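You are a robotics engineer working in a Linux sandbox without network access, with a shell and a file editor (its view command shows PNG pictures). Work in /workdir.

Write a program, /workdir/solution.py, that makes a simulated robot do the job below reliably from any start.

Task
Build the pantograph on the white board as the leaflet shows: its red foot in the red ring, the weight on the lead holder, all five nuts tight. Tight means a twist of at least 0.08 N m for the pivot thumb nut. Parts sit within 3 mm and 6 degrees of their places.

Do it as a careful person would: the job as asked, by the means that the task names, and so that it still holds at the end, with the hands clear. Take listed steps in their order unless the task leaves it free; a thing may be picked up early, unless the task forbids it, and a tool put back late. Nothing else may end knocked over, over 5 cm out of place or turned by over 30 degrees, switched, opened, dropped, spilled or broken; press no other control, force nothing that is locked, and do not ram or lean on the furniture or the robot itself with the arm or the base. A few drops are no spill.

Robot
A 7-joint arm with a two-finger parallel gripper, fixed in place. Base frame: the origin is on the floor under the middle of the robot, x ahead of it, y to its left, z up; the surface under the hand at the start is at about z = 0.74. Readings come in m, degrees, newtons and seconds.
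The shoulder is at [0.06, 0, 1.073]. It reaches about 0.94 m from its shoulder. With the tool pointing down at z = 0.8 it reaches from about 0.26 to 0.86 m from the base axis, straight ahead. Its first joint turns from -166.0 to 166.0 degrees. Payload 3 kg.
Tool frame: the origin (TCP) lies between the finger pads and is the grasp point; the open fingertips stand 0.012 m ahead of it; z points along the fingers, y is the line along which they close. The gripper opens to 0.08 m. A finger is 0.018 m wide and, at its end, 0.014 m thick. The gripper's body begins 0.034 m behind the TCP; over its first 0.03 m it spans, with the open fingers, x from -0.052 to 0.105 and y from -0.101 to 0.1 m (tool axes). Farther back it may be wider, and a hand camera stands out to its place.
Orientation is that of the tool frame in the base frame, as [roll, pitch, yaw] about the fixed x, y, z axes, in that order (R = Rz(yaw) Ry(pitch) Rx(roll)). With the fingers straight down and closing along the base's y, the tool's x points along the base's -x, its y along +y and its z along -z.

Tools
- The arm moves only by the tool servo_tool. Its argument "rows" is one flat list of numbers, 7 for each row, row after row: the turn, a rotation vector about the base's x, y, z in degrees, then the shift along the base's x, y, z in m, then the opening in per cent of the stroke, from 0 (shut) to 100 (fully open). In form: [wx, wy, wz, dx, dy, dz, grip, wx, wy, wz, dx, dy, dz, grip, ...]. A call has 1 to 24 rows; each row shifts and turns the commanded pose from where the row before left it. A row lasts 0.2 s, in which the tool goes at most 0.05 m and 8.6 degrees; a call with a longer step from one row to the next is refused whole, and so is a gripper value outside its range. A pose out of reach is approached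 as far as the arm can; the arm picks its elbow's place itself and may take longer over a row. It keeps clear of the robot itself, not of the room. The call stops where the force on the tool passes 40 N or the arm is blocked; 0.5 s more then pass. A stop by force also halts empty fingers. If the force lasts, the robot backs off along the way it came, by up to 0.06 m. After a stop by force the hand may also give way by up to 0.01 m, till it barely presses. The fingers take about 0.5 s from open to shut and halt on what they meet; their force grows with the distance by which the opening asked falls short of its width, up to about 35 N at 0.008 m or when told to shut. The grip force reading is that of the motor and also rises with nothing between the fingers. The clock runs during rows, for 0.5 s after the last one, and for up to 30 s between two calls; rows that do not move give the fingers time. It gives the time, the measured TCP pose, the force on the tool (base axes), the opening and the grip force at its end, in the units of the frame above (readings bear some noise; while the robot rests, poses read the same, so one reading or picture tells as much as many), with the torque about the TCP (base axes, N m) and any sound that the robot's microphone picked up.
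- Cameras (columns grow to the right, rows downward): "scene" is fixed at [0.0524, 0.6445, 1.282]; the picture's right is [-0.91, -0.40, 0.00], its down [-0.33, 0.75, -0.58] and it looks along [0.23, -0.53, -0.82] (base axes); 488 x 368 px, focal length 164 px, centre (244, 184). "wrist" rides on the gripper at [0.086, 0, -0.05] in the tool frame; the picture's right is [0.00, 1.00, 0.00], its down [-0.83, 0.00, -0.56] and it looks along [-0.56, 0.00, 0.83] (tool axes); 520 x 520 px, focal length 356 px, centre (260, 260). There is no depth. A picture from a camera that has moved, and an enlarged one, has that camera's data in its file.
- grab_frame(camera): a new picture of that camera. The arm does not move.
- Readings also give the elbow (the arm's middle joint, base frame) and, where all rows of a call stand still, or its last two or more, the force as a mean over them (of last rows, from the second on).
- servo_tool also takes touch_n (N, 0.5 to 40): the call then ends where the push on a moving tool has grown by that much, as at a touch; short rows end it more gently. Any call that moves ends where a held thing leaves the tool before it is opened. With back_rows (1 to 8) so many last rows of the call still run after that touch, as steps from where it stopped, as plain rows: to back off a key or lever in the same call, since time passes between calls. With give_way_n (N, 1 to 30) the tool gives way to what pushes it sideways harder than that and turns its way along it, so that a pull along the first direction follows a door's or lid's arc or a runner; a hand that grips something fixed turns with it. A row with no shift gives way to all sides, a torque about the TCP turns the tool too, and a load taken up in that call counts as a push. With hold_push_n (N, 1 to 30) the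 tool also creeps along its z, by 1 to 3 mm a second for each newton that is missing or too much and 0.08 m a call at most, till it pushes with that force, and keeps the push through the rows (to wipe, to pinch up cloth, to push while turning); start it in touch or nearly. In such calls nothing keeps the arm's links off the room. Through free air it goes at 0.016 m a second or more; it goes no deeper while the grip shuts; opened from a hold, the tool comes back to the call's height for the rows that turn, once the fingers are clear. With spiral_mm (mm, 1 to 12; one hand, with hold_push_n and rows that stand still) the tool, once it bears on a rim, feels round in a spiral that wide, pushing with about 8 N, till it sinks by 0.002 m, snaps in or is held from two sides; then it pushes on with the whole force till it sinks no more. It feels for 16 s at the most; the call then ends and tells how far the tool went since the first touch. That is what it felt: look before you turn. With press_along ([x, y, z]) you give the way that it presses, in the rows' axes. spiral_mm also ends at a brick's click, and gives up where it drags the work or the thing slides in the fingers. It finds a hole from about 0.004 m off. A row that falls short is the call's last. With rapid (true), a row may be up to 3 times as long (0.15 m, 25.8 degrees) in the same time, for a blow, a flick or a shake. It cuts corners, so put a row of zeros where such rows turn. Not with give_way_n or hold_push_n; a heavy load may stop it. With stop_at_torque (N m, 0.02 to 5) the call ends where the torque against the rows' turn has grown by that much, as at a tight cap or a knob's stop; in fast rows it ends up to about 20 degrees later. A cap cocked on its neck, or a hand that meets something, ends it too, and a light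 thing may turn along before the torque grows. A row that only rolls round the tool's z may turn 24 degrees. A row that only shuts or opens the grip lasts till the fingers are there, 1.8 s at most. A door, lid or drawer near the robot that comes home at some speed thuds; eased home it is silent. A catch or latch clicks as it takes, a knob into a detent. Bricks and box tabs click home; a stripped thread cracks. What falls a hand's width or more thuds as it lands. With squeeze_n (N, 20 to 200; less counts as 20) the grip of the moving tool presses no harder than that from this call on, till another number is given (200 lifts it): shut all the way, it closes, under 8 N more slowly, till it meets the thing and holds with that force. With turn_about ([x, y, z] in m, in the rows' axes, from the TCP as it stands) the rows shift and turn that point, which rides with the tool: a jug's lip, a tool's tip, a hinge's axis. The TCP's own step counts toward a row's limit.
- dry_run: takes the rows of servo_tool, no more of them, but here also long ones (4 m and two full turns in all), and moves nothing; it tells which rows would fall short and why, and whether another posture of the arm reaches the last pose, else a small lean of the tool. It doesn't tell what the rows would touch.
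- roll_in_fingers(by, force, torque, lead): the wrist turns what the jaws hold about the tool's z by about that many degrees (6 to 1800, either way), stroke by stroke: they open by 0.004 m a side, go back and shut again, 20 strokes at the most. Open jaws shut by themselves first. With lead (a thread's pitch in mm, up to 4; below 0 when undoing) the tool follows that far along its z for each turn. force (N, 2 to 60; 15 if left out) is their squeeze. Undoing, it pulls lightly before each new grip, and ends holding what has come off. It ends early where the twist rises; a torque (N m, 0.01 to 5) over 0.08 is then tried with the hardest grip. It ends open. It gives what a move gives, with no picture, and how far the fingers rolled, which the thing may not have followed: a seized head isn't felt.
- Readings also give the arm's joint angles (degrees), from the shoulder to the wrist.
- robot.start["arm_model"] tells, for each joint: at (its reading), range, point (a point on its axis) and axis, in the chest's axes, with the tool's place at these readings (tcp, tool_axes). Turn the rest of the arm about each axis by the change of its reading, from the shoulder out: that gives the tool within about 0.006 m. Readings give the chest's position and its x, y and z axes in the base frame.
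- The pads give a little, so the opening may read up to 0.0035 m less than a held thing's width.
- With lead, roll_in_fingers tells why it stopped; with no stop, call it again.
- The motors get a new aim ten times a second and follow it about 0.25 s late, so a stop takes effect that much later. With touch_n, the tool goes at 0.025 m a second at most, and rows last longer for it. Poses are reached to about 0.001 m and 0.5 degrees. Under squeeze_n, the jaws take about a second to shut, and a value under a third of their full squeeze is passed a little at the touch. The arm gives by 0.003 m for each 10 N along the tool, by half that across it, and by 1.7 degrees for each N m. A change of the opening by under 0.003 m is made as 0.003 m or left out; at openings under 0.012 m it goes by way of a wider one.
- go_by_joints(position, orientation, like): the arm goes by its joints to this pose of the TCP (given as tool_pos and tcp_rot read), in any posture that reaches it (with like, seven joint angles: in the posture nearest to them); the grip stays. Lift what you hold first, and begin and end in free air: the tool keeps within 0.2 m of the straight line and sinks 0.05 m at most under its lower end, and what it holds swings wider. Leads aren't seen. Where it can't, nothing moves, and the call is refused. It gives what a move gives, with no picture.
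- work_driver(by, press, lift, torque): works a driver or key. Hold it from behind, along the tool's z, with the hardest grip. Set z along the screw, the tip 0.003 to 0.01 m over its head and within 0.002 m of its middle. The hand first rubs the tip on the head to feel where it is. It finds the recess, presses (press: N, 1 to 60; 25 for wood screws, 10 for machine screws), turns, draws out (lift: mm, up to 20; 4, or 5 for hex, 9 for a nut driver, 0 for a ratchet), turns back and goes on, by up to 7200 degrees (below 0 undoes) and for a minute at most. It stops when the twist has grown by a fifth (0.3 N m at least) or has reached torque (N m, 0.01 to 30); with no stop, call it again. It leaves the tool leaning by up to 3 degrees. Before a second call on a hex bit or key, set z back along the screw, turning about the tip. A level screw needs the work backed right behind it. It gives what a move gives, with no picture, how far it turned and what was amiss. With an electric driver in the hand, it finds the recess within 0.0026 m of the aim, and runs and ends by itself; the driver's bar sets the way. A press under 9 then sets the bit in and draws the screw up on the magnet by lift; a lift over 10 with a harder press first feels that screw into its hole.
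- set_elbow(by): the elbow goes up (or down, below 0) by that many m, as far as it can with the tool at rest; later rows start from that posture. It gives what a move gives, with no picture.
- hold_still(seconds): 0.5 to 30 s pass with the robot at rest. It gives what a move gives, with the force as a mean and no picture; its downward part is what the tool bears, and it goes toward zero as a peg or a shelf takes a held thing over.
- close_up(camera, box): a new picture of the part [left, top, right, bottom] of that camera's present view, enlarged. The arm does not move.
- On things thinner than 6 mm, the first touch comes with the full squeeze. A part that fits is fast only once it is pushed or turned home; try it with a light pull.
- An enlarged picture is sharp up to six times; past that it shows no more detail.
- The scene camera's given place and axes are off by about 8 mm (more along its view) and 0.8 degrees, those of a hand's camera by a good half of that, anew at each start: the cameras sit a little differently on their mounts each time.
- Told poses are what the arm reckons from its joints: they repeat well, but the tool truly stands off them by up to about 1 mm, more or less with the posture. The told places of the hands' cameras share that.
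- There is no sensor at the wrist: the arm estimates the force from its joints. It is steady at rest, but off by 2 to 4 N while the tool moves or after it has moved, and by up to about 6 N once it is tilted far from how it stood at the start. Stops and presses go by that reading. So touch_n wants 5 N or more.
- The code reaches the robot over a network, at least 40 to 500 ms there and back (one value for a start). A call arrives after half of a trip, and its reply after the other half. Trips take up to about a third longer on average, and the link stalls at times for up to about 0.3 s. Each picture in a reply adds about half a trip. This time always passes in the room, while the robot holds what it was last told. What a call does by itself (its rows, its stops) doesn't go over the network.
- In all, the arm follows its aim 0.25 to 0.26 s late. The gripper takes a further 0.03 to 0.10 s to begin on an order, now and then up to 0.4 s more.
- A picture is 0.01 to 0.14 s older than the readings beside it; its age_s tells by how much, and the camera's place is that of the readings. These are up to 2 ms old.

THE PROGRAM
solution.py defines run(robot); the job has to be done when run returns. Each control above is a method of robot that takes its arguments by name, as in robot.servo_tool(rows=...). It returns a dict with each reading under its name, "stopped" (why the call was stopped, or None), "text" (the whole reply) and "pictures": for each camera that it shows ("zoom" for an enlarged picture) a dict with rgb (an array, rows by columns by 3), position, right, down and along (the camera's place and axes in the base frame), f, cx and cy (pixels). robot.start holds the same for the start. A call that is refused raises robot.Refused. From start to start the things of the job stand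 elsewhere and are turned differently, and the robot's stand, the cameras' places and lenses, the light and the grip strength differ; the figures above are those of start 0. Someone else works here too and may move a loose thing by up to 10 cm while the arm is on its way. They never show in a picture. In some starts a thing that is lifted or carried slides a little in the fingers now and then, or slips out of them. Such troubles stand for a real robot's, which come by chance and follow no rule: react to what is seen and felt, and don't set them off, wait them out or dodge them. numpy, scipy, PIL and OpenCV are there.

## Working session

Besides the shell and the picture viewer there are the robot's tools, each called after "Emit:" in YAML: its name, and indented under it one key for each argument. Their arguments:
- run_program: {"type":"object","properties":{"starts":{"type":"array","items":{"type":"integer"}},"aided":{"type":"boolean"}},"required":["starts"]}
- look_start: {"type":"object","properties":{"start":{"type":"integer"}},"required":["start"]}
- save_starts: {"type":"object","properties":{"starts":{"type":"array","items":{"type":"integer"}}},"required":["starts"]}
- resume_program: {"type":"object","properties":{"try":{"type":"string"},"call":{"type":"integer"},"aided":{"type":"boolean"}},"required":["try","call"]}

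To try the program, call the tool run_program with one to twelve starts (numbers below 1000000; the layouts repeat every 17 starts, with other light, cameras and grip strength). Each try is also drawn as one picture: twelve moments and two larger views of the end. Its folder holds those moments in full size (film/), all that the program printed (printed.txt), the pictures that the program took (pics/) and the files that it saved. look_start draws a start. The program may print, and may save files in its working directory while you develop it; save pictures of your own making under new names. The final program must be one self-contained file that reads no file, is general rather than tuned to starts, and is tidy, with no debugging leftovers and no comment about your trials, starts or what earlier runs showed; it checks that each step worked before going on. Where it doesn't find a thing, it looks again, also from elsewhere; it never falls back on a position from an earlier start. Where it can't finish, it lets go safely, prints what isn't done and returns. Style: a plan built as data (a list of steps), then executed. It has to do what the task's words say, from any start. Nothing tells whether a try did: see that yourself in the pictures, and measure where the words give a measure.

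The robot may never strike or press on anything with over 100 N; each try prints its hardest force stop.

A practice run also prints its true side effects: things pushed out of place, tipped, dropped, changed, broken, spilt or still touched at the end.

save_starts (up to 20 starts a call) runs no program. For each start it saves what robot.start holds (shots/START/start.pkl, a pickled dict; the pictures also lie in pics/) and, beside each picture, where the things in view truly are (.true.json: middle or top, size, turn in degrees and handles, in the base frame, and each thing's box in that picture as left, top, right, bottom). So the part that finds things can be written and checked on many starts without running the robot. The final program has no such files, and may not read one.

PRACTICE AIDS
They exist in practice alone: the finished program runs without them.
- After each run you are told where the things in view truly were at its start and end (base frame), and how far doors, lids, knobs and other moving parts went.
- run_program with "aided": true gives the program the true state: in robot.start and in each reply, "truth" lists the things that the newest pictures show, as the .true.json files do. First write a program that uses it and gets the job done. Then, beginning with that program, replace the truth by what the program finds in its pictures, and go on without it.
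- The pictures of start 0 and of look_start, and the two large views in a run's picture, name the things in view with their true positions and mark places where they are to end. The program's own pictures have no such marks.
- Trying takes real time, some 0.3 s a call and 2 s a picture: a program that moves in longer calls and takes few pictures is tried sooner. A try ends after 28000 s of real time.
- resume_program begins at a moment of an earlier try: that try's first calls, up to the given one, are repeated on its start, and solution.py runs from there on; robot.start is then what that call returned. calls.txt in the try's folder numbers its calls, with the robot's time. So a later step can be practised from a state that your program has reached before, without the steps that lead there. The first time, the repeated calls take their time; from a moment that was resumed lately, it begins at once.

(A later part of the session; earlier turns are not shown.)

```bash
cd /workdir && cat dev/src/d_shapes.py dev/src/e_fit.py
```

```text
# ---------------------------------------------------------------------------------------------
# Shapes of the parts
# ---------------------------------------------------------------------------------------------

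@dataclass(frozen=True, eq=False)
class Shape:
    """A part in its own frame: z is up from its underside, x runs along a bar from its first hole or stud."""
    name: str
    middle: tuple
    slabs: tuple = ()    # x from, x to, half width, z from, z to
    drums: tuple = ()    # x, radius, z from, z to
    circles: tuple = ()  # x, radius, z, weight
    width: float = 0.0   # between the fingers
    colour: str = ""
    marks: tuple = ()    # x, radius, z and colour of rings that tell its ends apart
    top: float = 0.0     # height of its top face over the floor, as it lies in the kit
    grip: float = 0.0    # how far ahead of the TCP its middle is held
    most_lean: float = 180.0  # of the hand, while it puts the part on

    def hides(self, eye, points, skin=0.2):
        """Whether the part's own body lies on the line of sight to each point."""
        rays = points - eye + 1e-9
        hidden = np.zeros(len(points), bool)
        for x0, x1, half, z0, z1 in self.slabs:
            a = (np.array([x0, -half, z0]) + skin - eye) / rays
            b = (np.array([x1, half, z1]) - skin - eye) / rays
            enter, leave = np.minimum(a, b).max(1), np.maximum(a, b).min(1)
            hidden |= (enter < leave) & (enter < 1) & (leave > 0)
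        for x, radius, z0, z1 in self.drums:
            start = eye[:2] - [x, 0]
            square = (rays[:, :2] ** 2).sum(1)
            nearest = -(rays[:, :2] @ start) / square
            spread = nearest ** 2 - (start @ start - (radius - skin) ** 2) / square
            half = np.sqrt(spread.clip(0))
            a, b = (z0 + skin - eye[2]) / rays[:, 2], (z1 - skin - eye[2]) / rays[:, 2]
            enter, leave = np.maximum(nearest - half, np.minimum(a, b)), np.minimum(nearest + half, np.maximum(a, b))
            hidden |= (enter < leave) & (enter < 1) & (leave > 0)
        return hidden

    def edges(self, eye):
        """Points, directions and weights of the edges that show from this eye."""
        pieces = []

        def line(a, b, spacing, outward=None):
            a, b = np.array(a, float), np.array(b, float)
            count = int(np.clip(np.linalg.norm(b - a) / spacing, 2, 60))
            points = a + (np.arange(count)[:, None] + 0.5) / count * (b - a)
            points, weight = points[~self.hides(eye, points)], 1.0
            if outward is not None:
                normal = unit(np.cross(b - a, a - eye))
                normal *= np.sign(normal @ outward)
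                if (normal * outward).min() < -1e-9:
                    normal, weight = unit(outward), 0.5
                points = points + ROUNDING * (normal - outward)
            pieces.append(np.c_[points, np.tile([*unit(b - a), weight], (len(points), 1))])

        for x0, x1, half, z0, z1 in self.slabs:
            for z, up in ((z0, -1), (z1, 1)):
                for x, side in ((x0, -1), (x1, 1)):
                    line((x0, side * half, z), (x1, side * half, z), 4.0, np.array([0, side, up]))
                    line((x, 1 - half, z), (x, half - 1, z), 2.0, np.array([side, 0, up]))
        for x, radius, z0, z1 in self.drums:
            distance = np.hypot(eye[0] - x, eye[1])
            if distance > 0.25 * abs(eye[2] - z1) + radius:
                for side in (-1, 1):
                    foot = [x, 0, 0] + radius * towards(
                        bearing(eye[:2] - [x, 0]) + side * np.degrees(np.arccos(radius / distance)))
                    line(foot + z0 * UP, foot + z1 * UP, 1.5)
        for x, radius, z, weight in self.circles:
            angles = np.linspace(0, 2 * np.pi, int(12 + 3 * radius), endpoint=False)
            c, s, one = np.cos(angles), np.sin(angles), np.ones(len(angles))
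            circle = np.c_[x + radius * c, radius * s, z * one, -s, c, 0 * one, weight * one]
            pieces.append(circle[~self.hides(eye, circle[:, :3])])
        edges = np.concatenate(pieces)
        return edges[:, :3], edges[:, 3:6], edges[:, 6]

    def boxes(self):
        return np.array([((x0, -half, z0), (x1, half, z1)) for x0, x1, half, z0, z1 in self.slabs]
                        + [((x - r, -r, z0), (x + r, r, z1)) for x, r, z0, z1 in self.drums], float)

    @property
    def size(self):
        return np.ptp(self.hull(), axis=0).max()

    def core(self):
        """Points inside the part, over which its colour shows from any side."""
        if self.slabs:
            return np.linspace((15, 0, BAR_THICK / 2), (2 * self.middle[0] - 15, 0, BAR_THICK / 2), 20)
        if self is HOLDER:
            return np.linspace((0, 0, 16), (0, 0, 52), 12)
        return ring(0, 0.35 * self.width, self.middle[2] + 0.5)

    @lru_cache(maxsize=None)
    def hull(self, spacing=4.0):
        """Points all over the part's outside."""
        points = []
        for x0, x1, half, z0, z1 in self.slabs:
            points.append(box_points((x0, -half, z0), (x1, half, z1), spacing))
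        for x, radius, z0, z1 in self.drums:
            points += [ring(x, share * radius, z) for share in (0.4, 1)
                       for z in np.linspace(z0, z1, int((z1 - z0) / spacing) + 2)]
        return np.concatenate(points)


def ring(x, radius, z):
    return np.array([x, 0, z]) + radius * np.array([towards(angle) for angle in range(0, 360, 20)])


def box_points(low, high, spacing):
    axes = [np.linspace(a, b, int(np.ceil(abs(b - a) / spacing)) + 1) for a, b in zip(low, high)]
    points = np.stack(np.meshgrid(*axes), -1).reshape(-1, 3)
    return points[((points == low) | (points == high)).any(1)]


BAR_THICK, ROUNDING, STUD_TOP = 7.0, 1.2, 23.0


def stud_circles(x, base=BAR_THICK, top=STUD_TOP):
    return (x, 3.0, max(base, top - 8), 0.7), (x, 3.0, top - 1.5, 1.0), (x, 1.9, top, 1.0)


def hole_circles(x, radius, top, weight=1.5):
    return (x, radius, top, weight), (x, radius, 0.0, weight)


LONG_PALE = Shape(
    "long pale bar", (120, 0, 3.5), width=22.0, grip=4.0, colour="pale", top=15.0,
    marks=((120, 1.5, 19, "grey"), (240, 1.5, 19, "grey")),
    slabs=((-11, 251, 11, 0, 7),),
    drums=((120, 3, 7, 21.3), (240, 3, 7, 21.3), (120, 9, -8, 0), (240, 9, -8, 0)),
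    circles=hole_circles(0, 3.4, 7) + stud_circles(120) + stud_circles(240))
SHORT_PALE = Shape(
    "short pale bar", (60, 0, 3.5), width=22.0, grip=4.0, colour="pale", top=15.0,
    marks=((0, 8, 7, "red"), (120, 1.5, 19, "grey")),
    slabs=((-11.3, 11.3, 11.3, -0.2, 7.2), (11.3, 131, 11, 0, 7)),
    drums=((0, 3, 7, 21.3), (120, 3, 7, 21.3), (0, 5, -8, 0), (120, 9, -8, 0)),
    circles=stud_circles(0) + stud_circles(120))
LONG_DARK = Shape(
    "long dark bar", (120, 0, 3.5), width=22.0, grip=3.5, colour="dark", top=28.0, marks=((240, 8, 18, "brass"),),
    slabs=((-11, 253, 11, 0, 7),),
    drums=((240, 9.5, -6, 18), (214, 5, -19, 0)),
    circles=hole_circles(0, 3.4, 7) + hole_circles(120, 3.4, 7)
    + ((240, 9.5, 18, 1.0), (240, 6.3, 18, 1.0), (240, 9.5, 7, 1.0)))
SHORT_DARK = Shape(
    "short dark bar", (60, 0, 3.5), width=22.0, grip=3.5, colour="dark", top=19.0,
    slabs=((-11, 131, 11, 0, 7),),
    circles=hole_circles(0, 3.4, 7) + hole_circles(120, 3.4, 7))
WASHER = Shape(
    "washer", (0, 0, 2), width=19.0, grip=7.5, most_lean=35.0, colour="black", top=12.0, drums=((0, 9.5, 0, 4),),
    circles=((0, 9.5, 0, 1.0), (0, 9.5, 4, 1.0)) + hole_circles(0, 3.3, 4, 0.7))
NUT = Shape(
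    "nut", (0, 0, 7), width=24.0, grip=6.5, most_lean=4.0, colour="brass", top=12.0,
    drums=((0, 11.9, 3.7, 11.3), (0, 11.2, 3, 12), (0, 7, 0, 3)),
    circles=((0, 11.3, 12, 1.0), (0, 11.8, 3.5, 1.0), (0, 7, 0, 1.0)) + hole_circles(0, 3.25, 12))
WEIGHT = Shape(
    "weight", (0, 0, 6), width=28.0, grip=7.5, most_lean=45.0, colour="grey", top=12.0, drums=((0, 14, 0, 12),),
    circles=((0, 14, 0, 0.6), (0, 14, 12, 1.0)) + hole_circles(0, 4.35, 12))
HOLDER = Shape(
    "lead holder", (0, 0, 48), width=12.0, grip=6.0, colour="blue", top=48.0, marks=((0, 1.5, 76, "grey"),),
    drums=((0, 6, 10, 57), (0, 4, 57, 78), (0, 2, 0, 10)),
    circles=((0, 6, 56.5, 1.0), (0, 4, 57.5, 0.5), (0, 4, 73, 1.0), (0, 3.6, 79, 1.0)))
DISCS = (WASHER, NUT, WEIGHT)

# What the parts go onto. Each stands on the board's plane, and its middle is the point to look at.
POST_SEAT = Shape(
    "post", (0, 0, 12), drums=((0, 12, 0, 2), (0, 9, 2, 8), (0, 3, 8, 18.3)),
    circles=((0, 12, 2, 1.0), (0, 9, 8, 1.0)) + stud_circles(0, 8, 20))
RING_SEAT = Shape(
    "ring", (0, 0, 4), drums=((0, 8.5, 0, 4),), circles=((0, 8.5, 0, 0.7), (0, 8.5, 4, 1.0), (0, 5.6, 4, 1.0)))
BARE_STUD = Shape("stud", (0, 0, 24), drums=((0, 3, 15, 29.3),), circles=stud_circles(0, 15, 31))
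WASHER_STUD = Shape(
    "stud with its washer", (0, 0, 24), drums=((0, 9.5, 15, 19), (0, 3, 19, 29.3)),
    circles=((0, 9.5, 19, 0.4), (0, 9.5, 15, 0.4)) + stud_circles(0, 19, 31))
STUD_TIP = Shape("stud in its hole", (0, 0, 28), drums=((0, 3, 26, 29.3),), circles=stud_circles(0, 26, 31))
POST_TIP = Shape("post in its hole", (0, 0, 17), drums=((0, 3, 15, 18.3),), circles=stud_circles(0, 15, 20))
SLEEVE = Shape(
    "sleeve", (0, 0, 35), drums=((0, 9.5, 26, 37),), circles=((0, 9.5, 37, 1.0), (0, 6.3, 37, 1.0), (0, 9.5, 26, 0.7)))
HOLDER_TOP = Shape(
    "lead holder's top", (0, 0, 70), drums=((0, 6, 48, 57), (0, 4, 57, 78)), circles=HOLDER.circles)


# ---------------------------------------------------------------------------------------------
# Fitting shapes to pictures
# ---------------------------------------------------------------------------------------------

def colour_boost(log):
    """Stresses changes of hue over those of light and shade."""
    grey = log.mean(-1, keepdims=True)
    return ((grey + 2.5 * (log - grey)) / np.sqrt(3)).astype(np.float32)


def edge_field(image, blur, faint=0.07):
    """The doubled direction of the edge at each pixel; its length nears 1 for any clear edge."""
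    smooth = cv2.GaussianBlur(image, (0, 0), blur)
    scale = 2.5 * np.hypot(blur, 1.0) / 8
    gx, gy = scale * cv2.Sobel(smooth, -1, 1, 0), scale * cv2.Sobel(smooth, -1, 0, 1)
    xx, yy, xy = (gx * gx).sum(-1), (gy * gy).sum(-1), (gx * gy).sum(-1)
    return (np.dstack([xx - yy, 2 * xy]) / (xx + yy + faint ** 2)[..., None]).astype(np.float32)


def field_of(view, blur):
    blur = round(float(np.clip(blur, 0.7, 8)) * 2) / 2
    if blur not in view.fields:
        view.fields[blur] = edge_field(colour_boost(view.log), blur)
    return view.fields[blur]


def doubled(normals):
    return np.stack([normals[..., 0] ** 2 - normals[..., 1] ** 2, 2 * normals[..., 0] * normals[..., 1]], -1)


def pixels_per_mm(view, points):
    return view.focal / np.maximum((points - view.eye) @ view.camera[:3, 2], 20.0)


def visible_edges(view, shape, place):
    """The shape's edges that this view shows: points in its own frame, in the kit's, directions and weights."""
    local, directions, weights = shape.edges(apply(inverse(place), view.eye))
    points = apply(place, local)
    shown = view.sees(points, 3) & ~view.behind_blockers(points)
    return local[shown], points[shown], directions[shown] @ place[:3, :3].T, weights[shown]


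def edge_scores(view, shape, place, offsets, tolerance):
    """How well the shape's edges lie on the picture's, from -1 to 1, for each shift of the shape."""
    _, points, directions, weights = visible_edges(view, shape, place)
    if len(points) < 8:
        return np.zeros(len(offsets))
    field = field_of(view, 0.5 * tolerance * np.median(pixels_per_mm(view, points)))
    wanted = doubled(image_normals(view, points, directions)[2]) * weights[:, None]
    return np.einsum("ijk,jk->i", sample(field, view.project(points + offsets[:, None])), wanted) / weights.sum()


def share_shown(view, shape, place):
    return len(visible_edges(view, shape, place)[0]) / max(1, len(shape.edges(apply(inverse(place), view.eye))[0]))


def nearest_edges(view, points, directions, reach):
    """The clearest edge within reach of each point: where it is, its normal and how much it counts."""
    pixels, along, normals = image_normals(view, points, directions)
    scale = pixels_per_mm(view, points)
    span = np.maximum(reach * scale, 2.0)
    steps = np.linspace(-1, 1, 33)
    smooth = view.smooth(np.clip(np.median(span) / 8, 0.7, 3.0))
    across = pixels[:, None] + (span[:, None] * steps)[..., None] * normals[:, None]
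    half = np.maximum(span / 8, 1.0)[:, None, None] * normals[:, None]
    side = np.maximum(0.25 * scale, 1.0)[:, None, None] * along[:, None]
    change = sum(sample(smooth, across + half + k * side) - sample(smooth, across - half + k * side) for k in (-1, 0, 1))
    strength = np.linalg.norm(change, axis=-1) / 3
    crest = np.zeros(strength.shape, bool)
    crest[:, 1:-1] = (strength[:, 1:-1] >= strength[:, :-2]) & (strength[:, 1:-1] > strength[:, 2:])
    merit = crest * np.sqrt(strength) * np.exp(-0.8 * steps ** 2)
    index = merit.argmax(1)
    contrast = (crest * strength)[np.arange(len(index)), index]
    offset = span * (peak_offsets(strength, index) / 16 - 1)
    return pixels + offset[:, None] * normals, normals, contrast ** 2 / (contrast ** 2 + 0.04 ** 2)


def moved(place, pivot, x):
    """The pose after a shift and a turn about the pivot, both in the shape's own axes."""
    rotation = turn(x[3:])
    return place @ pose(x[:3] + pivot - rotation @ pivot, rotation)


def refine(views, shape, place, doubt, reaches=(1.6, 1.0, 0.6, 0.4), expected=None):
    """Draws the shape onto the nearest edges. Doubt is how far it may shift and turn from the expected pose."""
    pivot, doubt = np.array(shape.middle, float), np.asarray(doubt, float)
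    expected = place if expected is None else expected
    change = inverse(expected) @ place
    x = np.r_[apply(change, pivot) - pivot, turn_of(change[:3, :3])]
    for reach in reaches:
        place, seen = moved(expected, pivot, x), []
        for view in views:
            local, points, directions, weights = visible_edges(view, shape, place)
            if len(points) >= 8:
                pixels, normals, clear = nearest_edges(view, points, directions, reach)
                scale = pixels_per_mm(view, points)
                seen.append((view, local, pixels, normals / scale[:, None], weights * clear / (0.15 ** 2 + scale ** -2)))
        if not seen:
            break

        def misses(y):
            there = moved(expected, pivot, y)
            return np.concatenate([((v.project(apply(there, p)) - q) * n).sum(1) for v, p, q, n, _ in seen])

        weights = np.concatenate([s[4] for s in seen])
        for _ in range(4):
            miss = misses(x)
            slope = np.stack([(misses(x + 0.01 * e) - miss) / 0.01 for e in np.eye(6)], 1)
            trust = weights / (1 + (miss / (0.35 * reach)) ** 2) ** 2
            x = x - np.linalg.solve(slope.T @ (slope * trust[:, None]) + np.diag(doubt ** -2.0),
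                                    slope.T @ (miss * trust) + x / doubt ** 2)
    return moved(expected, pivot, x)


def agreement(views, shape, place, tolerance=0.3):
    """The share of the shape's edges that have a like edge of the pictures right on them."""
    hits = total = 0.0
    for view in views:
        _, points, directions, weights = visible_edges(view, shape, place)
        if len(points) >= 8:
            scale = pixels_per_mm(view, points)
            found, normals, clear = nearest_edges(view, points, directions, 2 * tolerance)
            miss = np.linalg.norm(found - view.project(points), axis=1) / np.maximum(tolerance * scale, 1.0)
            aligned = (sample(field_of(view, 0.2 * np.median(scale)), found[None])[0] * doubled(normals)).sum(1)
            hits += (weights * clear * np.exp(-0.5 * miss ** 4) * (2.5 * aligned).clip(0, 1)).sum()
            total += weights.sum()
    return hits / max(total, 15.0)


def lattice(extents, step, axes=np.eye(3)):
    """Shifts by whole steps, up to these extents either way along the axes."""
    ticks = [step * np.arange(-(extent // step), extent // step + 1) for extent in extents]
    return np.stack(np.meshgrid(*ticks), -1).reshape(-1, 3) @ axes.T


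def best_shift(views, shape, place, offsets, step):
    scores = sum(edge_scores(view, shape, place, offsets, step) for view in views)
    return scores.max(), shifted(place, offsets[scores.argmax()])


def best_fit(views, shape, coarse, doubt, step, tries, expected=None, judge=agreement):
    """Refines the best few of the scored poses. Returns the one that agrees best with the views, and how well."""
    coarse = sorted(coarse, key=lambda entry: -entry[0])[:tries]
    reaches = [reach for reach in (4.0, 2.5, 1.6, 1.0, 0.6, 0.4) if reach <= 2 * step]
    fits = [refine(views, shape, guess, doubt, reaches, expected) for _, guess in coarse]
    scores = [judge(views, shape, fit) for fit in fits]
    return fits[int(np.argmax(scores))], max(scores)


def locate_near(views, shape, expected, extents, doubt, swings=(0,)):
    """The shape's pose within the extents of the expected one, along the kit's axes, and its agreement."""
    guesses = [posed(shape, apply(expected, shape.middle), turn(swing * UP) @ expected[:3, :3]) for swing in swings]
    coarse = [best_shift(views, shape, guess, lattice(extents, 0.8), 0.8) for guess in guesses]
    return best_fit(views, shape, coarse, doubt, 0.8, 3, expected)


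def locate(views, shape, guesses, across, along, doubt, step=1.0, tries=3, judge=agreement):
    """The pose near one of the guesses, across and along the line of sight, that fits best, and its agreement."""
    outline = apply(guesses[0], shape.hull(20.0))
    views = sorted(views, key=lambda view: -round(view.sees(outline).mean(), 1))

    def sight(place):
        ray = unit(apply(place, shape.middle) - views[0].eye)
        side = unit(np.cross(views[0].camera[:3, 1], ray))
        return np.array([side, np.cross(ray, side), ray]).T

    coarse = []
    for guess in guesses:
        guess = best_shift(views[:1], shape, guess, lattice((across, across, 0), step, sight(guess)), step)[1]
        coarse.append(best_shift(views, shape, guess, lattice((step, 0, along), step, sight(guess)), step))
    return best_fit(views, shape, coarse, doubt, step, tries, judge=judge)


def locate_in_hand(view, shape, hold):
    """The pose of a part that may have slid and tipped between the pads since it sat there so, and its agreement."""
    before, pads = view.tool @ hold, apply(inverse(hold), (0, 0, shape.grip))

    def unlikely(place):
        slide, twist = apply(place, pads) - apply(before, pads), gap(before, place)[1]
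        return np.linalg.norm(slide) / 100 + np.linalg.norm(twist) / 160

    def judge(views, shape, place):
        return agreement(views, shape, place) - unlikely(place)

    def search(turns, extents, step):
        offsets = lattice(extents, step, view.tool[:3, :3])
        found = [best_shift([view], shape, moved(before, pads, np.r_[0, 0, 0, turned]), offsets, step) for turned in turns]
        return [(score - unlikely(place), place) for score, place in found]

    near = best_fit([view], shape, [(1.0, before)] + search([(0, 0, 0)], (2.4, 1.6, 0.8), 0.8),
                    [1.5, 1, 0.5, 0.5, 2, 0.5], 0.8, 2, judge=judge)
    if near[1] > 0.78:
        return near
    sideways = np.array((0, 0, 1) if shape.slabs else (4, 0, 0))
    coarse = (search([(0, pitch, 0) for pitch in range(-30, 31, 2)], (10, 1, 10), 1.0)
              + search([side * sideways + (0, pitch, 0) for side in (-1, 1) for pitch in (-2, 0, 2)], (3, 2, 3), 1.0))
    far = best_fit([view], shape, coarse, [4, 1, 4, 2, 6, 1], 1.0, 6, judge=judge)
    return far if far[1] > near[1] + 0.03 else near


def upright(axis):
    """The least turn that takes the z axis to this axis."""
    hinge = np.cross(UP, axis)
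    return turn(angle_between(UP, axis) * (unit(hinge) if np.linalg.norm(hinge) > 1e-6 else np.array([1.0, 0, 0])))


def posed(shape, middle, rotation):
    return pose(np.asarray(middle) - rotation @ np.array(shape.middle, float), rotation)


def all_directions(count):
    z = 1 - 2 * np.arange(count) / (count - 1)
    return [np.sqrt(1 - h * h) * towards(137.508 * k) + h * UP for k, h in enumerate(z)]
```

```bash
cd /workdir && cat dev/src/f_spot.py dev/src/g_bench.py
```

```text
# ---------------------------------------------------------------------------------------------
# Spotting parts in wide views
# ---------------------------------------------------------------------------------------------

SEARCH_LOW, SEARCH_HIGH = np.array([-540.0, -215.0]), np.array([540.0, 230.0])

# Log red over green, green over blue and green, against those of the tray, and their spreads.
COLOURS = {
    "pale": ((0.04, 0.04, -0.1), (0.08, 0.10, 0.7)),
    "dark": ((0.14, -0.06, -0.7), (0.06, 0.08, 0.45)),
    "brass": ((0.08, 0.65, -0.3), (0.15, 0.24, 0.9)),
    "grey": ((-0.11, -0.20, -0.4), (0.055, 0.08, 0.6)),
    "black": ((-0.14, -0.27, -1.4), (0.08, 0.10, 0.4)),
    "blue": ((-0.38, -0.78, -0.9), (0.22, 0.2, 0.7)),
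    "red": ((0.8, -0.3, -0.9), (0.3, 0.25, 0.9)),
}


def tones(log):
    return np.stack([log[..., 0] - log[..., 1], log[..., 1] - log[..., 2], log[..., 1]], -1)


def tray_tone(views):
    """The colour of the bare tray, which all other colours are judged against."""
    points = np.concatenate([plane_grid((x, 0), (105, 160), TRAY_Z, 5).reshape(-1, 3) for x in (-320, 320)])
    seen = np.concatenate([tones(sample(v.log, v.project(points)[None])[0])[v.sees(points)] for v in views])
    return np.array([np.median(seen[:, 0]), np.median(seen[:, 1]), np.percentile(seen[:, 2], 70)])


def likeness(log, colour, tone):
    middle, spread = COLOURS[colour]
    return np.exp(-0.5 * (((tones(log) - tone - middle) / spread) ** 2).sum(-1)).astype(np.float32)


def colour_at(views, points, colour, tone):
    """How like the colour these points are, in the view where they are most like it."""
    values = [likeness(sample(v.log, v.project(points)[None])[0], colour, tone)[v.sees(points) & ~v.behind_blockers(points)]
              for v in views]
    return max([float(v.mean()) for v in values if len(v) >= 3], default=0.0)


def overhead(views, shape, tone, step):
    """The views redrawn from above at the height of the shape's top: grid, likeness of colour and edge field."""
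    z = TRAY_Z + shape.top
    coarse = plane_grid((SEARCH_LOW + SEARCH_HIGH) / 2, (SEARCH_HIGH - SEARCH_LOW) / 2, z, 10.0).reshape(-1, 3)
    covered = coarse[np.any([view.inside(view.project(coarse)) for view in views], 0)]
    low, high = covered[:, :2].min(0), covered[:, :2].max(0)
    grid = plane_grid((low + high) / 2, (high - low) / 2 + 10, z, step)
    if shape in DISCS:
        grid[..., 2] = resting_height(shape, grid[..., :2], 25) + shape.hull()[:, 2].max()
    layers, total = 0.0, 1e-6
    for view in views:
        log = sample(view.log, view.project(grid))
        shown = cv2.erode(view.sees(grid).astype(np.float32), np.ones((5, 5), np.uint8))
        weight = (shown * unit(view.eye - grid)[..., 2] ** 8)[..., None].astype(np.float32)
        layers = layers + weight * np.dstack([likeness(log, shape.colour, tone), edge_field(colour_boost(log), 1.0)])
        total = total + weight
    layers = layers / total
    return grid, layers[..., 0].copy(), layers[..., 1:].copy()


def peaks(score, least, apart, most=12):
    score, found = score.copy(), []
    while len(found) < most and score.max() > least:
        row, column = np.unravel_index(score.argmax(), score.shape)
        found.append((float(score[row, column]), row, column))
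        cv2.circle(score, (int(column), int(row)), int(apart), -1.0, -1)
    return found


def spot_round(views, shape, tone):
    """Scores and middles of what looks like this round part, by its colour and its rim."""
    grid, like, field = overhead(views, shape, tone, 1.0)
    radius = shape.width / 2
    x, y = np.meshgrid(*[np.arange(-24.0, 25.0)] * 2)
    distance = np.hypot(x, y) + 1e-6

    def mean_over(image, mask, weights=1.0):
        kernel = (mask * weights / mask.sum()).astype(np.float32)
        return cv2.filter2D(image, -1, kernel, borderType=cv2.BORDER_CONSTANT)

    score = (mean_over(like, (distance < radius - 1) & (distance > 0.4 * radius))
             - mean_over(like, (distance > radius + 5) & (distance < radius + 9)))
    if shape is not HOLDER:
        wanted = doubled(np.dstack([x, y]) / distance[..., None])
        score += sum(mean_over(field[..., k], np.abs(distance - radius) < 0.8, wanted[..., k]) for k in (0, 1))
    return [(value, grid[row, column], 0.0) for value, row, column in peaks(score, 0.3, 1.5 * radius + 4)]


def on_kerb(middle, yaw):
    """Whether a strip that lies so would be a margin of the tray or an edge of the board."""
    x, y = np.abs(middle[:2])
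    if abs(wrap(2 * yaw)) < 24:
        return y > BOARD_HALF[1] - 9
    return abs(wrap(2 * yaw)) > 156 and (abs(x - BOARD_HALF[0]) < 10 or x > TRAY_HALF[0] - 10)


def spot_bar(views, shape, tone, step=1.5):
    """Scores, middles and bearings of what looks like this bar, flat or on edge, by its four edges and its colour."""
    grid, like, field = overhead(views, shape, tone, step)
    length = (shape.slabs[-1][1] - shape.slabs[0][0]) / step
    rows, columns = like.shape
    size = int(np.hypot(rows, columns))
    best, yaws = np.zeros(like.shape, np.float32), np.zeros(like.shape)
    for yaw in np.arange(0, 180, 180 / length * 1.5):
        warp = cv2.getRotationMatrix2D((columns / 2, rows / 2), yaw, 1.0)
        warp[:, 2] += ((size - columns) / 2, (size - rows) / 2)
        across = cv2.warpAffine(field @ doubled(towards(yaw)).astype(np.float32), warp, (size, size))
        along = cv2.blur(-across, (int(length), 1))
        colour = cv2.blur(cv2.warpAffine(like, warp, (size, size)), (int(length), 1))
        score = 0.0
        for width, weight in ((shape.width, 1.0), (15.0, 0.85), (9.0, 0.85)):
            half = width / 2 / step
            sides = [np.roll(along, round(k * half), 0) for k in (-1, 1)]
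            ends = sum(np.roll(cv2.blur(across, (3, int(2 * half))), round(k * length / 2), 1) for k in (-1, 1))
            inner = np.minimum(2 * cv2.blur(colour, (1, int(1.5 * half))), 1)
            score = np.maximum(score, weight * inner * (0.4 * sum(sides) + 0.5 * np.minimum(*sides) + 0.3 * ends))
        score = cv2.warpAffine(score, warp, (columns, rows), flags=cv2.WARP_INVERSE_MAP | cv2.INTER_LINEAR)
        yaws[score > best] = yaw
        best = np.maximum(best, score)
    spots = [(value, grid[row, column], yaws[row, column]) for value, row, column in peaks(best, 0.35, 20, 16)]
    return sorted(((value * (0.65 if on_kerb(middle, yaw) else 1), middle, yaw) for value, middle, yaw in spots),
                  key=lambda spot: -spot[0])


# ---------------------------------------------------------------------------------------------
# What lies where, and how much room it leaves
# ---------------------------------------------------------------------------------------------

STOCK = {LONG_DARK: 1, LONG_PALE: 1, SHORT_DARK: 1, SHORT_PALE: 1, HOLDER: 1, WEIGHT: 1, WASHER: 4, NUT: 5}
JUST_HANDLED, CONFIRMED, GOOD_FIT = 3.0, 2.0, 0.62
LEAST_SCORE = {"pale": 0.6, "dark": 0.6, "blue": 0.3, "grey": 0.7, "black": 0.7, "brass": 0.5}

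# What is fixed to the kit's tray and board: middle, half size and top.
STAND = np.array([-315.0, 110.0])
PEGS = [np.array([-385.0, y]) for y in (-105, -45, 15, 75)]
PEG_SHOULDER = -2.0
STAND_BODY = Shape("stand", (0, 0, 6), drums=((0, 12.5, TRAY_Z, 23),))
FIXTURES = [((-250, -95), (20, 5), -2), ((250, -80), (20, 5), 11), ((250, 75), (20, 5), 11),
            ((315, -25), (20, 5), 2), ((315, -95), (20, 5), 2), ((-201, 0), (6, 18), 0), ((201, 0), (6, 18), 0),
            (STAND, (12, 12), 23), (POST, (9, 9), 8), (POST, (2.5, 2.5), 20), (RING, (8, 8), 4),
            *[(peg, (3, 3), 3) for peg in PEGS]]
WRIST_BOXES = [((-27, -101, -100), (27, 101, -34)), ((-52, -22, -100), (0, 22, -46)),
               ((0, -25, -100), (98, 25, -48)), ((0, -25, -100), (113, 25, -58)), ((-55, -55, -260), (55, 55, -100))]


def hand_boxes(opening):
    half = opening / 2
    fingers = [((-wide, half + inner, top), (wide, half + outer, tip)) for inner, outer, wide, top, tip in FINGER_BOXES]
    others = [((low[0], -high[1], low[2]), (high[0], -low[1], high[2])) for low, high in fingers]
    return np.array(fingers + others + WRIST_BOXES, float)


def corners_of(boxes):
    picks = np.array([[i, j, k] for i in (0, 1) for j in (0, 1) for k in (0, 1)], bool)
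    return np.where(picks, boxes[:, None, 1], boxes[:, None, 0])


def fixed_points():
    points = [box_points((x - a, y - b, TRAY_Z), (x + a, y + b, top), 4.0) for (x, y), (a, b), top in FIXTURES]
    for (a, b), z in ((BOARD_HALF, 0.0), (TRAY_HALF, TRAY_Z)):
        points += [np.linspace((s * a, -b, z), (s * a, b, z), 60) for s in (-1, 1)]
        points += [np.linspace((-a, s * b, z), (a, s * b, z), 150) for s in (-1, 1)]
    return np.concatenate(points)


def room_around(points):
    """Distance to the wall and to the space behind the tray, which is left to the leaflet and whatever lies there."""
    x, y, z = np.moveaxis(points, -1, 0)
    leaflet = np.max([0.9 * (176 + 0.5 * (z - TABLE_Z) - y), z - 260, x - 290, -380 - x], 0)
    return np.min([leaflet, np.maximum(186 - y, z - 25), x - WALL_X], 0)


def room(frame, boxes, obstacles):
    """For each box that rides on the frame, its distance to the floor or the nearest obstacle."""
    corners = apply(frame, corners_of(boxes))
    free = np.minimum(corners[..., 2] - floor_at(corners), room_around(corners)).min(1)
    local = apply(inverse(frame), obstacles)
    local = local[((local > boxes[:, 0].min(0) - 30) & (local < boxes[:, 1].max(0) + 30)).all(1)]
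    outside = np.maximum(np.maximum(boxes[:, None, 0] - local, local - boxes[:, None, 1]), 0)
    return np.minimum(free, np.sqrt((outside ** 2).sum(-1).min(1, initial=900.0)))


@dataclass(eq=False)
class Part:
    shape: Shape
    place: np.ndarray
    score: float = 1.0
    fitted: bool = False

    @property
    def middle(self):
        return apply(self.place, self.shape.middle)

    @property
    def tilt(self):
        return angle_between(self.place[:3, 2], UP)

    @property
    def outside(self):
        return apply(self.place, self.shape.hull())

    def distance(self, other):
        return np.linalg.norm(other.middle - self.middle)

    def covers(self, point, margin):
        """Whether the point lies over or under the part."""
        return np.linalg.norm(self.outside[:, :2] - point[:2], axis=1).min() < margin

    def roofs(self, points, margin):
        """Whether any of the points lies under this bar."""
        x, y, z = (apply(inverse(self.place), points) - self.shape.middle).T
        return ((abs(x) < self.shape.size / 2 + margin) & (abs(y) < self.shape.width / 2 + margin) & (z < -3)).any()


def strays(shape, place, goal):
    """How far the part's two ends lie from where the goal has them, along the goal's axes."""
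    ends = np.outer((0, 2), shape.middle)
    local = apply(inverse(goal) @ place, ends)
    if shape is SHORT_DARK:
        local[:, :2] = local[np.argsort(local[:, 0]), :2]
    return local - ends


def resting_height(shape, xy, margin=4):
    """Height of a round part's underside where it stands upright."""
    on_peg = np.min([np.linalg.norm(xy - peg, axis=-1) for peg in PEGS], 0) < margin
    return np.where(on_peg & (shape is WASHER), PEG_SHOULDER, floor_at(xy))


def under_floor(shape, place):
    """How far the part reaches under the floor."""
    outside = apply(place, shape.hull(8.0))
    return float((floor_at(outside) - outside[:, 2]).max())


def trust(views, shape, place, tone):
    """The agreement of a loose part, marked down if it lacks its colour, is out of sight or reaches under the floor."""
    colour = colour_at(views, apply(place, shape.core()), shape.colour, tone)
    shown = max(share_shown(view, shape, place) for view in views) if shape.slabs else 1.0
    return (agreement(views, shape, place) * min(1.0, 0.5 + 2.5 * colour) * min(1.0, shown / 0.55)
            - np.clip(0.1 * (under_floor(shape, place) - 1.5), 0, 0.25))


def marks_seen(views, shape, place, tone):
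    return sum(colour_at(views, apply(place, ring(x, radius, z)), colour, tone)
               for x, radius, z, colour in shape.marks) / max(len(shape.marks), 1)


def attitude(yaw, pitch, roll):
    return turn(yaw * UP) @ turn([0, pitch, 0]) @ turn([roll, 0, 0])


def settled(shape, middle, yaw, roll):
    """The pose in which a bar of this bearing and roll rests on the floor there."""
    poses = [posed(shape, middle, attitude(yaw, pitch, roll)) for pitch in np.arange(-8, 8.1, 0.5)]
    return min((raised(place, under_floor(shape, place)) for place in poses), key=lambda p: apply(p, shape.middle)[2])


def bar_postures(shape, middle, yaw):
    """How a bar may lie, likeliest first: poses, their range across and along the line of sight, doubt about roll."""
    def raised_up(rolls, pitches):
        return [posed(shape, middle, attitude(yaw, pitch, roll)) for roll in rolls for pitch in pitches]

    yield raised_up((0,), (-4, 0, 4)), 5, 22, 1
    yield [settled(shape, middle, yaw + swing, roll) for roll in (90, 117, -117) for swing in (-1.5, 0, 1.5)], 12, 4, 4
    yield raised_up((-20, 0, 20), range(-21, 22, 3)), 5, 40, 10
    yield raised_up((-72, -45, 45, 72, 90), range(-12, 13, 3)), 5, 40, 10


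def fit_bar(views, shape, middle, yaw, tone, stages=4):
    """The pose of a bar that lies about there, level, on its side or aslant, and how far it is to be trusted."""
    judge, fits = partial(trust, tone=tone), []
    for _, (guesses, across, along, free) in zip(range(stages), bar_postures(shape, middle, yaw)):
        doubt = [8, 8, 8, free, 3, 3]
        first = locate(views, shape, guesses, across, along, doubt, 2.0, min(len(guesses), 6), judge)[0]
        for flip in ((0, 0, 0), (0, 0, 180), (180, 0, 0), (0, 180, 0)):
            place = moved(first, np.array(shape.middle), np.r_[0, 0, 0, flip])
            if place[2, 2] < {SHORT_DARK: 0, LONG_DARK: -1.1}.get(shape, -0.7):
                continue
            offsets = np.outer(np.arange(-60.0, 60.1), place[:3, 0])
            scores = sum(edge_scores(view, shape, place, offsets, 1.0) for view in views)
            for _, _, index in peaks(scores[None] + 1.0, 0.0, 4, 2):
                there = refine(views, shape, shifted(place, offsets[index]), doubt, (2.5, 1.6, 1.0, 0.6, 0.4))
                score = judge(views, shape, there)
                fits.append((score + 0.5 * marks_seen(views, shape, there, tone) - 0.004 * free, score, there))
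        _, score, place = max(fits, key=lambda fit: fit[0])
        if score > GOOD_FIT:
            break
    return place, score


def fit_lying_holder(views, middle, tone):
    """Fits of the holder along whatever is broad and blue about there: flat on the floor, and propped up."""
    grid = plane_grid(middle, (70, 70), floor_at(middle) + HOLDER.width / 2, 1.0)
    likes = [likeness(sample(view.log, view.project(grid)), "blue", tone) * view.sees(grid) for view in views]
    blue = max((grid[cv2.morphologyEx(like, cv2.MORPH_OPEN, np.ones((4, 4))) > 0.3] for like in likes), key=len)
    if len(blue) < 80:
        return []
    centre, along = np.median(blue, axis=0), np.linalg.eigh(np.cov(blue.T))[1][:, -1]

    def guesses(swings, slopes):
        for side in (-1, 1):
            low, high = np.percentile((blue - centre) @ along * side, (2, 98))
            for axis in (turn(swing * UP) @ unit(side * along + slope * UP) for swing in swings for slope in slopes):
                yield from (pose(centre + shift * axis, upright(axis)) for shift in (low - 10, high - 72))

    def judge(views, shape, place):
        return 0.9 * trust(views, shape, place, tone) + 0.3 * marks_seen(views, shape, place, tone)

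    flat = [best_shift(views, HOLDER, guess, lattice((5, 5, 0), 1.0), 1.0) for guess in guesses(range(-12, 13, 3), (0,))]
    place, fit = best_fit(views, HOLDER, flat, [0.7, 0.7, 2, 1.5, 1.5, 1], 1.0, 12, judge=judge)
    propped = locate(views, HOLDER, list(guesses((-6, 0, 6), (-0.3, -0.15, 0.15, 0.3))), 8, 20, [5, 5, 5, 10, 10, 1],
                     1.0, 6, judge)
    return [(fit, place), (propped[1] - 0.08, propped[0])]


def fit_round(views, shape, guess, tone):
    """The pose of a round part that lies about there, any way up, and how far it is to be trusted."""
    middle, judge = apply(guess, shape.middle), partial(trust, tone=tone)
    resting = locate_near(views, shape, flat_pose(middle, resting_height(shape, middle[:2])), (4, 4, 1), [2, 2, 2, 1, 1, 1])[0]
    fits = [(judge(views, shape, resting), resting)]
    if shape is HOLDER and np.linalg.norm(middle[:2] - STAND) > 10:
        fits = fit_lying_holder(views, middle, tone)

    def pointing(axes):
        return [posed(shape, middle, upright(axis)) for axis in axes]

    slanting = pointing(axis for axis in all_directions(150) if shape in (NUT, HOLDER) or axis[2] > -0.1)
    for guesses, along, free in ((pointing([UP]), 30, 5), (pointing([-UP] * (shape is NUT)), 30, 5), (slanting, 36, 20)):
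        if guesses and (len(guesses) == 1 or max(fit for fit, _ in fits) < 0.75):
            place, fit = locate(views, shape, guesses, 8, along, [5, 5, 5, free, free, 1], 1.0, 6, judge)
            fits.append((fit - 0.06 * (free > 10), place))
    fit, place = max(fits, key=lambda entry: entry[0])
    middle, axis = apply(place, shape.middle), place[:3, 2]
    if shape in (WASHER, WEIGHT) and axis[2] < 0:
        axis = -axis
    if abs(axis[2]) > np.cos(np.radians(12)) and shape is not HOLDER:
        axis = np.sign(axis[2]) * UP
    place = posed(shape, middle, upright(axis))
    rest = resting_height(shape, middle[:2])
    if axis[2] == 1 and abs(place[2, 3] - rest) < 3:
        place = refine(views, shape, flat_pose(middle, rest), [2, 2, 0.01, 0.01, 0.01, 0.01])
    return place, fit


class Bench:
    """The parts as last seen. Not all that was taken for a loose part is one."""

    def __init__(self):
        self.parts, self.dismissed, self.tone, self.fixed = [], [], None, fixed_points()

    def loose(self, shape):
        return [part for part in self.parts if part.shape is shape and not part.fitted]

    def merit(self, part):
        return part.score - sum(other.shape is part.shape and part.distance(other) < 15 for other in self.dismissed)

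    def believed(self, without=None):
        """The fitted parts and, of each shape, as many of the likeliest loose ones as the kit holds."""
        ranked = sorted(self.parts, key=lambda p: (p is not without, not p.fitted, -self.merit(p)))
        return [p for shape, count in STOCK.items() for p in [p for p in ranked if p.shape is shape][:count]
                if p is not without]

    def dismiss(self, part):
        self.parts = [other for other in self.parts if other is not part]
        self.dismissed.append(part)

    def is_double(self, part):
        """Whether what was taken for a loose part is one that has been fitted."""
        return any(other.fitted and other.shape is part.shape and part.distance(other) < 6 for other in self.parts)

    def confirm(self, part):
        """Notes the part as certain, and drops what was taken for another in the same place."""
        def rival(other):
            if part.shape.slabs or other.shape.slabs:
                return other.shape is part.shape
            return np.linalg.norm((other.middle - part.middle)[:2]) < 12

        part.score = CONFIRMED
        self.parts = [other for other in self.parts if other.fitted or not rival(other)] + [part]

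    def obstacles(self, without=None):
        return np.concatenate([self.fixed] + [part.outside for part in self.believed(without)])

    def in_front_of(self, part):
        """The shapes and poses of what may hide some of this part."""
        things = [p for p in self.believed(part) if p.fitted or p.shape.slabs or p.shape is HOLDER]
        return [(p.shape, p.place) for p in things + [Part(STAND_BODY, flat_pose(STAND, 0))] if part.distance(p) < 250]

    def explained(self, views, shape, score, middle, yaw):
        """Whether something known accounts for what was spotted there."""
        if shape.slabs:
            line = middle + np.outer(np.arange(-shape.middle[0], shape.middle[0] + 1, 15), towards(yaw))
            return any(sum(p.covers(point, 5) for point in line) > 5
                       for p in self.believed() if p.shape.slabs and p.shape.colour == shape.colour)
        known = [(p.shape, p.place) for p in self.parts
                 if not p.shape.slabs and (p.fitted or p.shape is shape or p.score > score + 0.3)]
        known += [(SLEEVE, p.place @ pose((2 * PITCH, 0, -19))) for p in self.believed() if p.shape is LONG_DARK]
        eye = max((view.eye for view in views), key=lambda eye: unit(eye - middle)[2])
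        return room_around(middle) < -5 or any(
            other.hides(apply(inverse(place), eye), apply(inverse(place), [middle + 0.1 * (middle - eye)]), -1.0)[0]
            for other, place in known + [(POST_SEAT, flat_pose(POST, 0))])

    def note_bar(self, views, shape):
        """Notes the bar where it fits the views best. It is taken to lie aslant only if it fits nowhere level."""
        spots = [(middle - BAR_THICK / 2 * UP, yaw) for score, middle, yaw in spot_bar(views, shape, self.tone)
                 if score > LEAST_SCORE[shape.colour] and not self.explained(views, shape, score, middle, yaw)]
        best = Part(shape, None, 0.45)
        for stages in (1, 4):
            for middle, yaw in spots[:4]:
                if best.score < GOOD_FIT:
                    best = max(best, Part(shape, *fit_bar(views, shape, middle, yaw, self.tone, stages)),
                               key=lambda part: part.score)
        if best.place is not None:
            self.parts.append(best)

    def take_stock(self, views, shapes=tuple(STOCK)):
        """Forgets the loose parts of these shapes that the views should show, and notes those that they do."""
        self.parts = [p for p in self.parts if p.fitted or p.shape not in shapes
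                      or not any(view.sees(apply(p.place, p.shape.hull(20.0)), 12).all() for view in views)]
        shapes = [s for s in shapes if sum(p.fitted and p.shape is s for p in self.parts) < STOCK[s]]
        for shape in (s for s in shapes if s.slabs):
            self.note_bar(views, shape)
        spotted = [(*spot, shape) for shape in shapes if not shape.slabs for spot in spot_round(views, shape, self.tone)]
        if HOLDER in shapes:
            spotted.append((LEAST_SCORE["blue"], np.array([*STAND, TRAY_Z + HOLDER.top]), 0.0, HOLDER))
        for score, middle, yaw, shape in sorted(spotted, key=lambda spot: -spot[0]):
            if score >= LEAST_SCORE[shape.colour] and not self.explained(views, shape, score, middle, yaw):
                self.parts.append(Part(shape, flat_pose(middle, resting_height(shape, middle[:2])), score))
```

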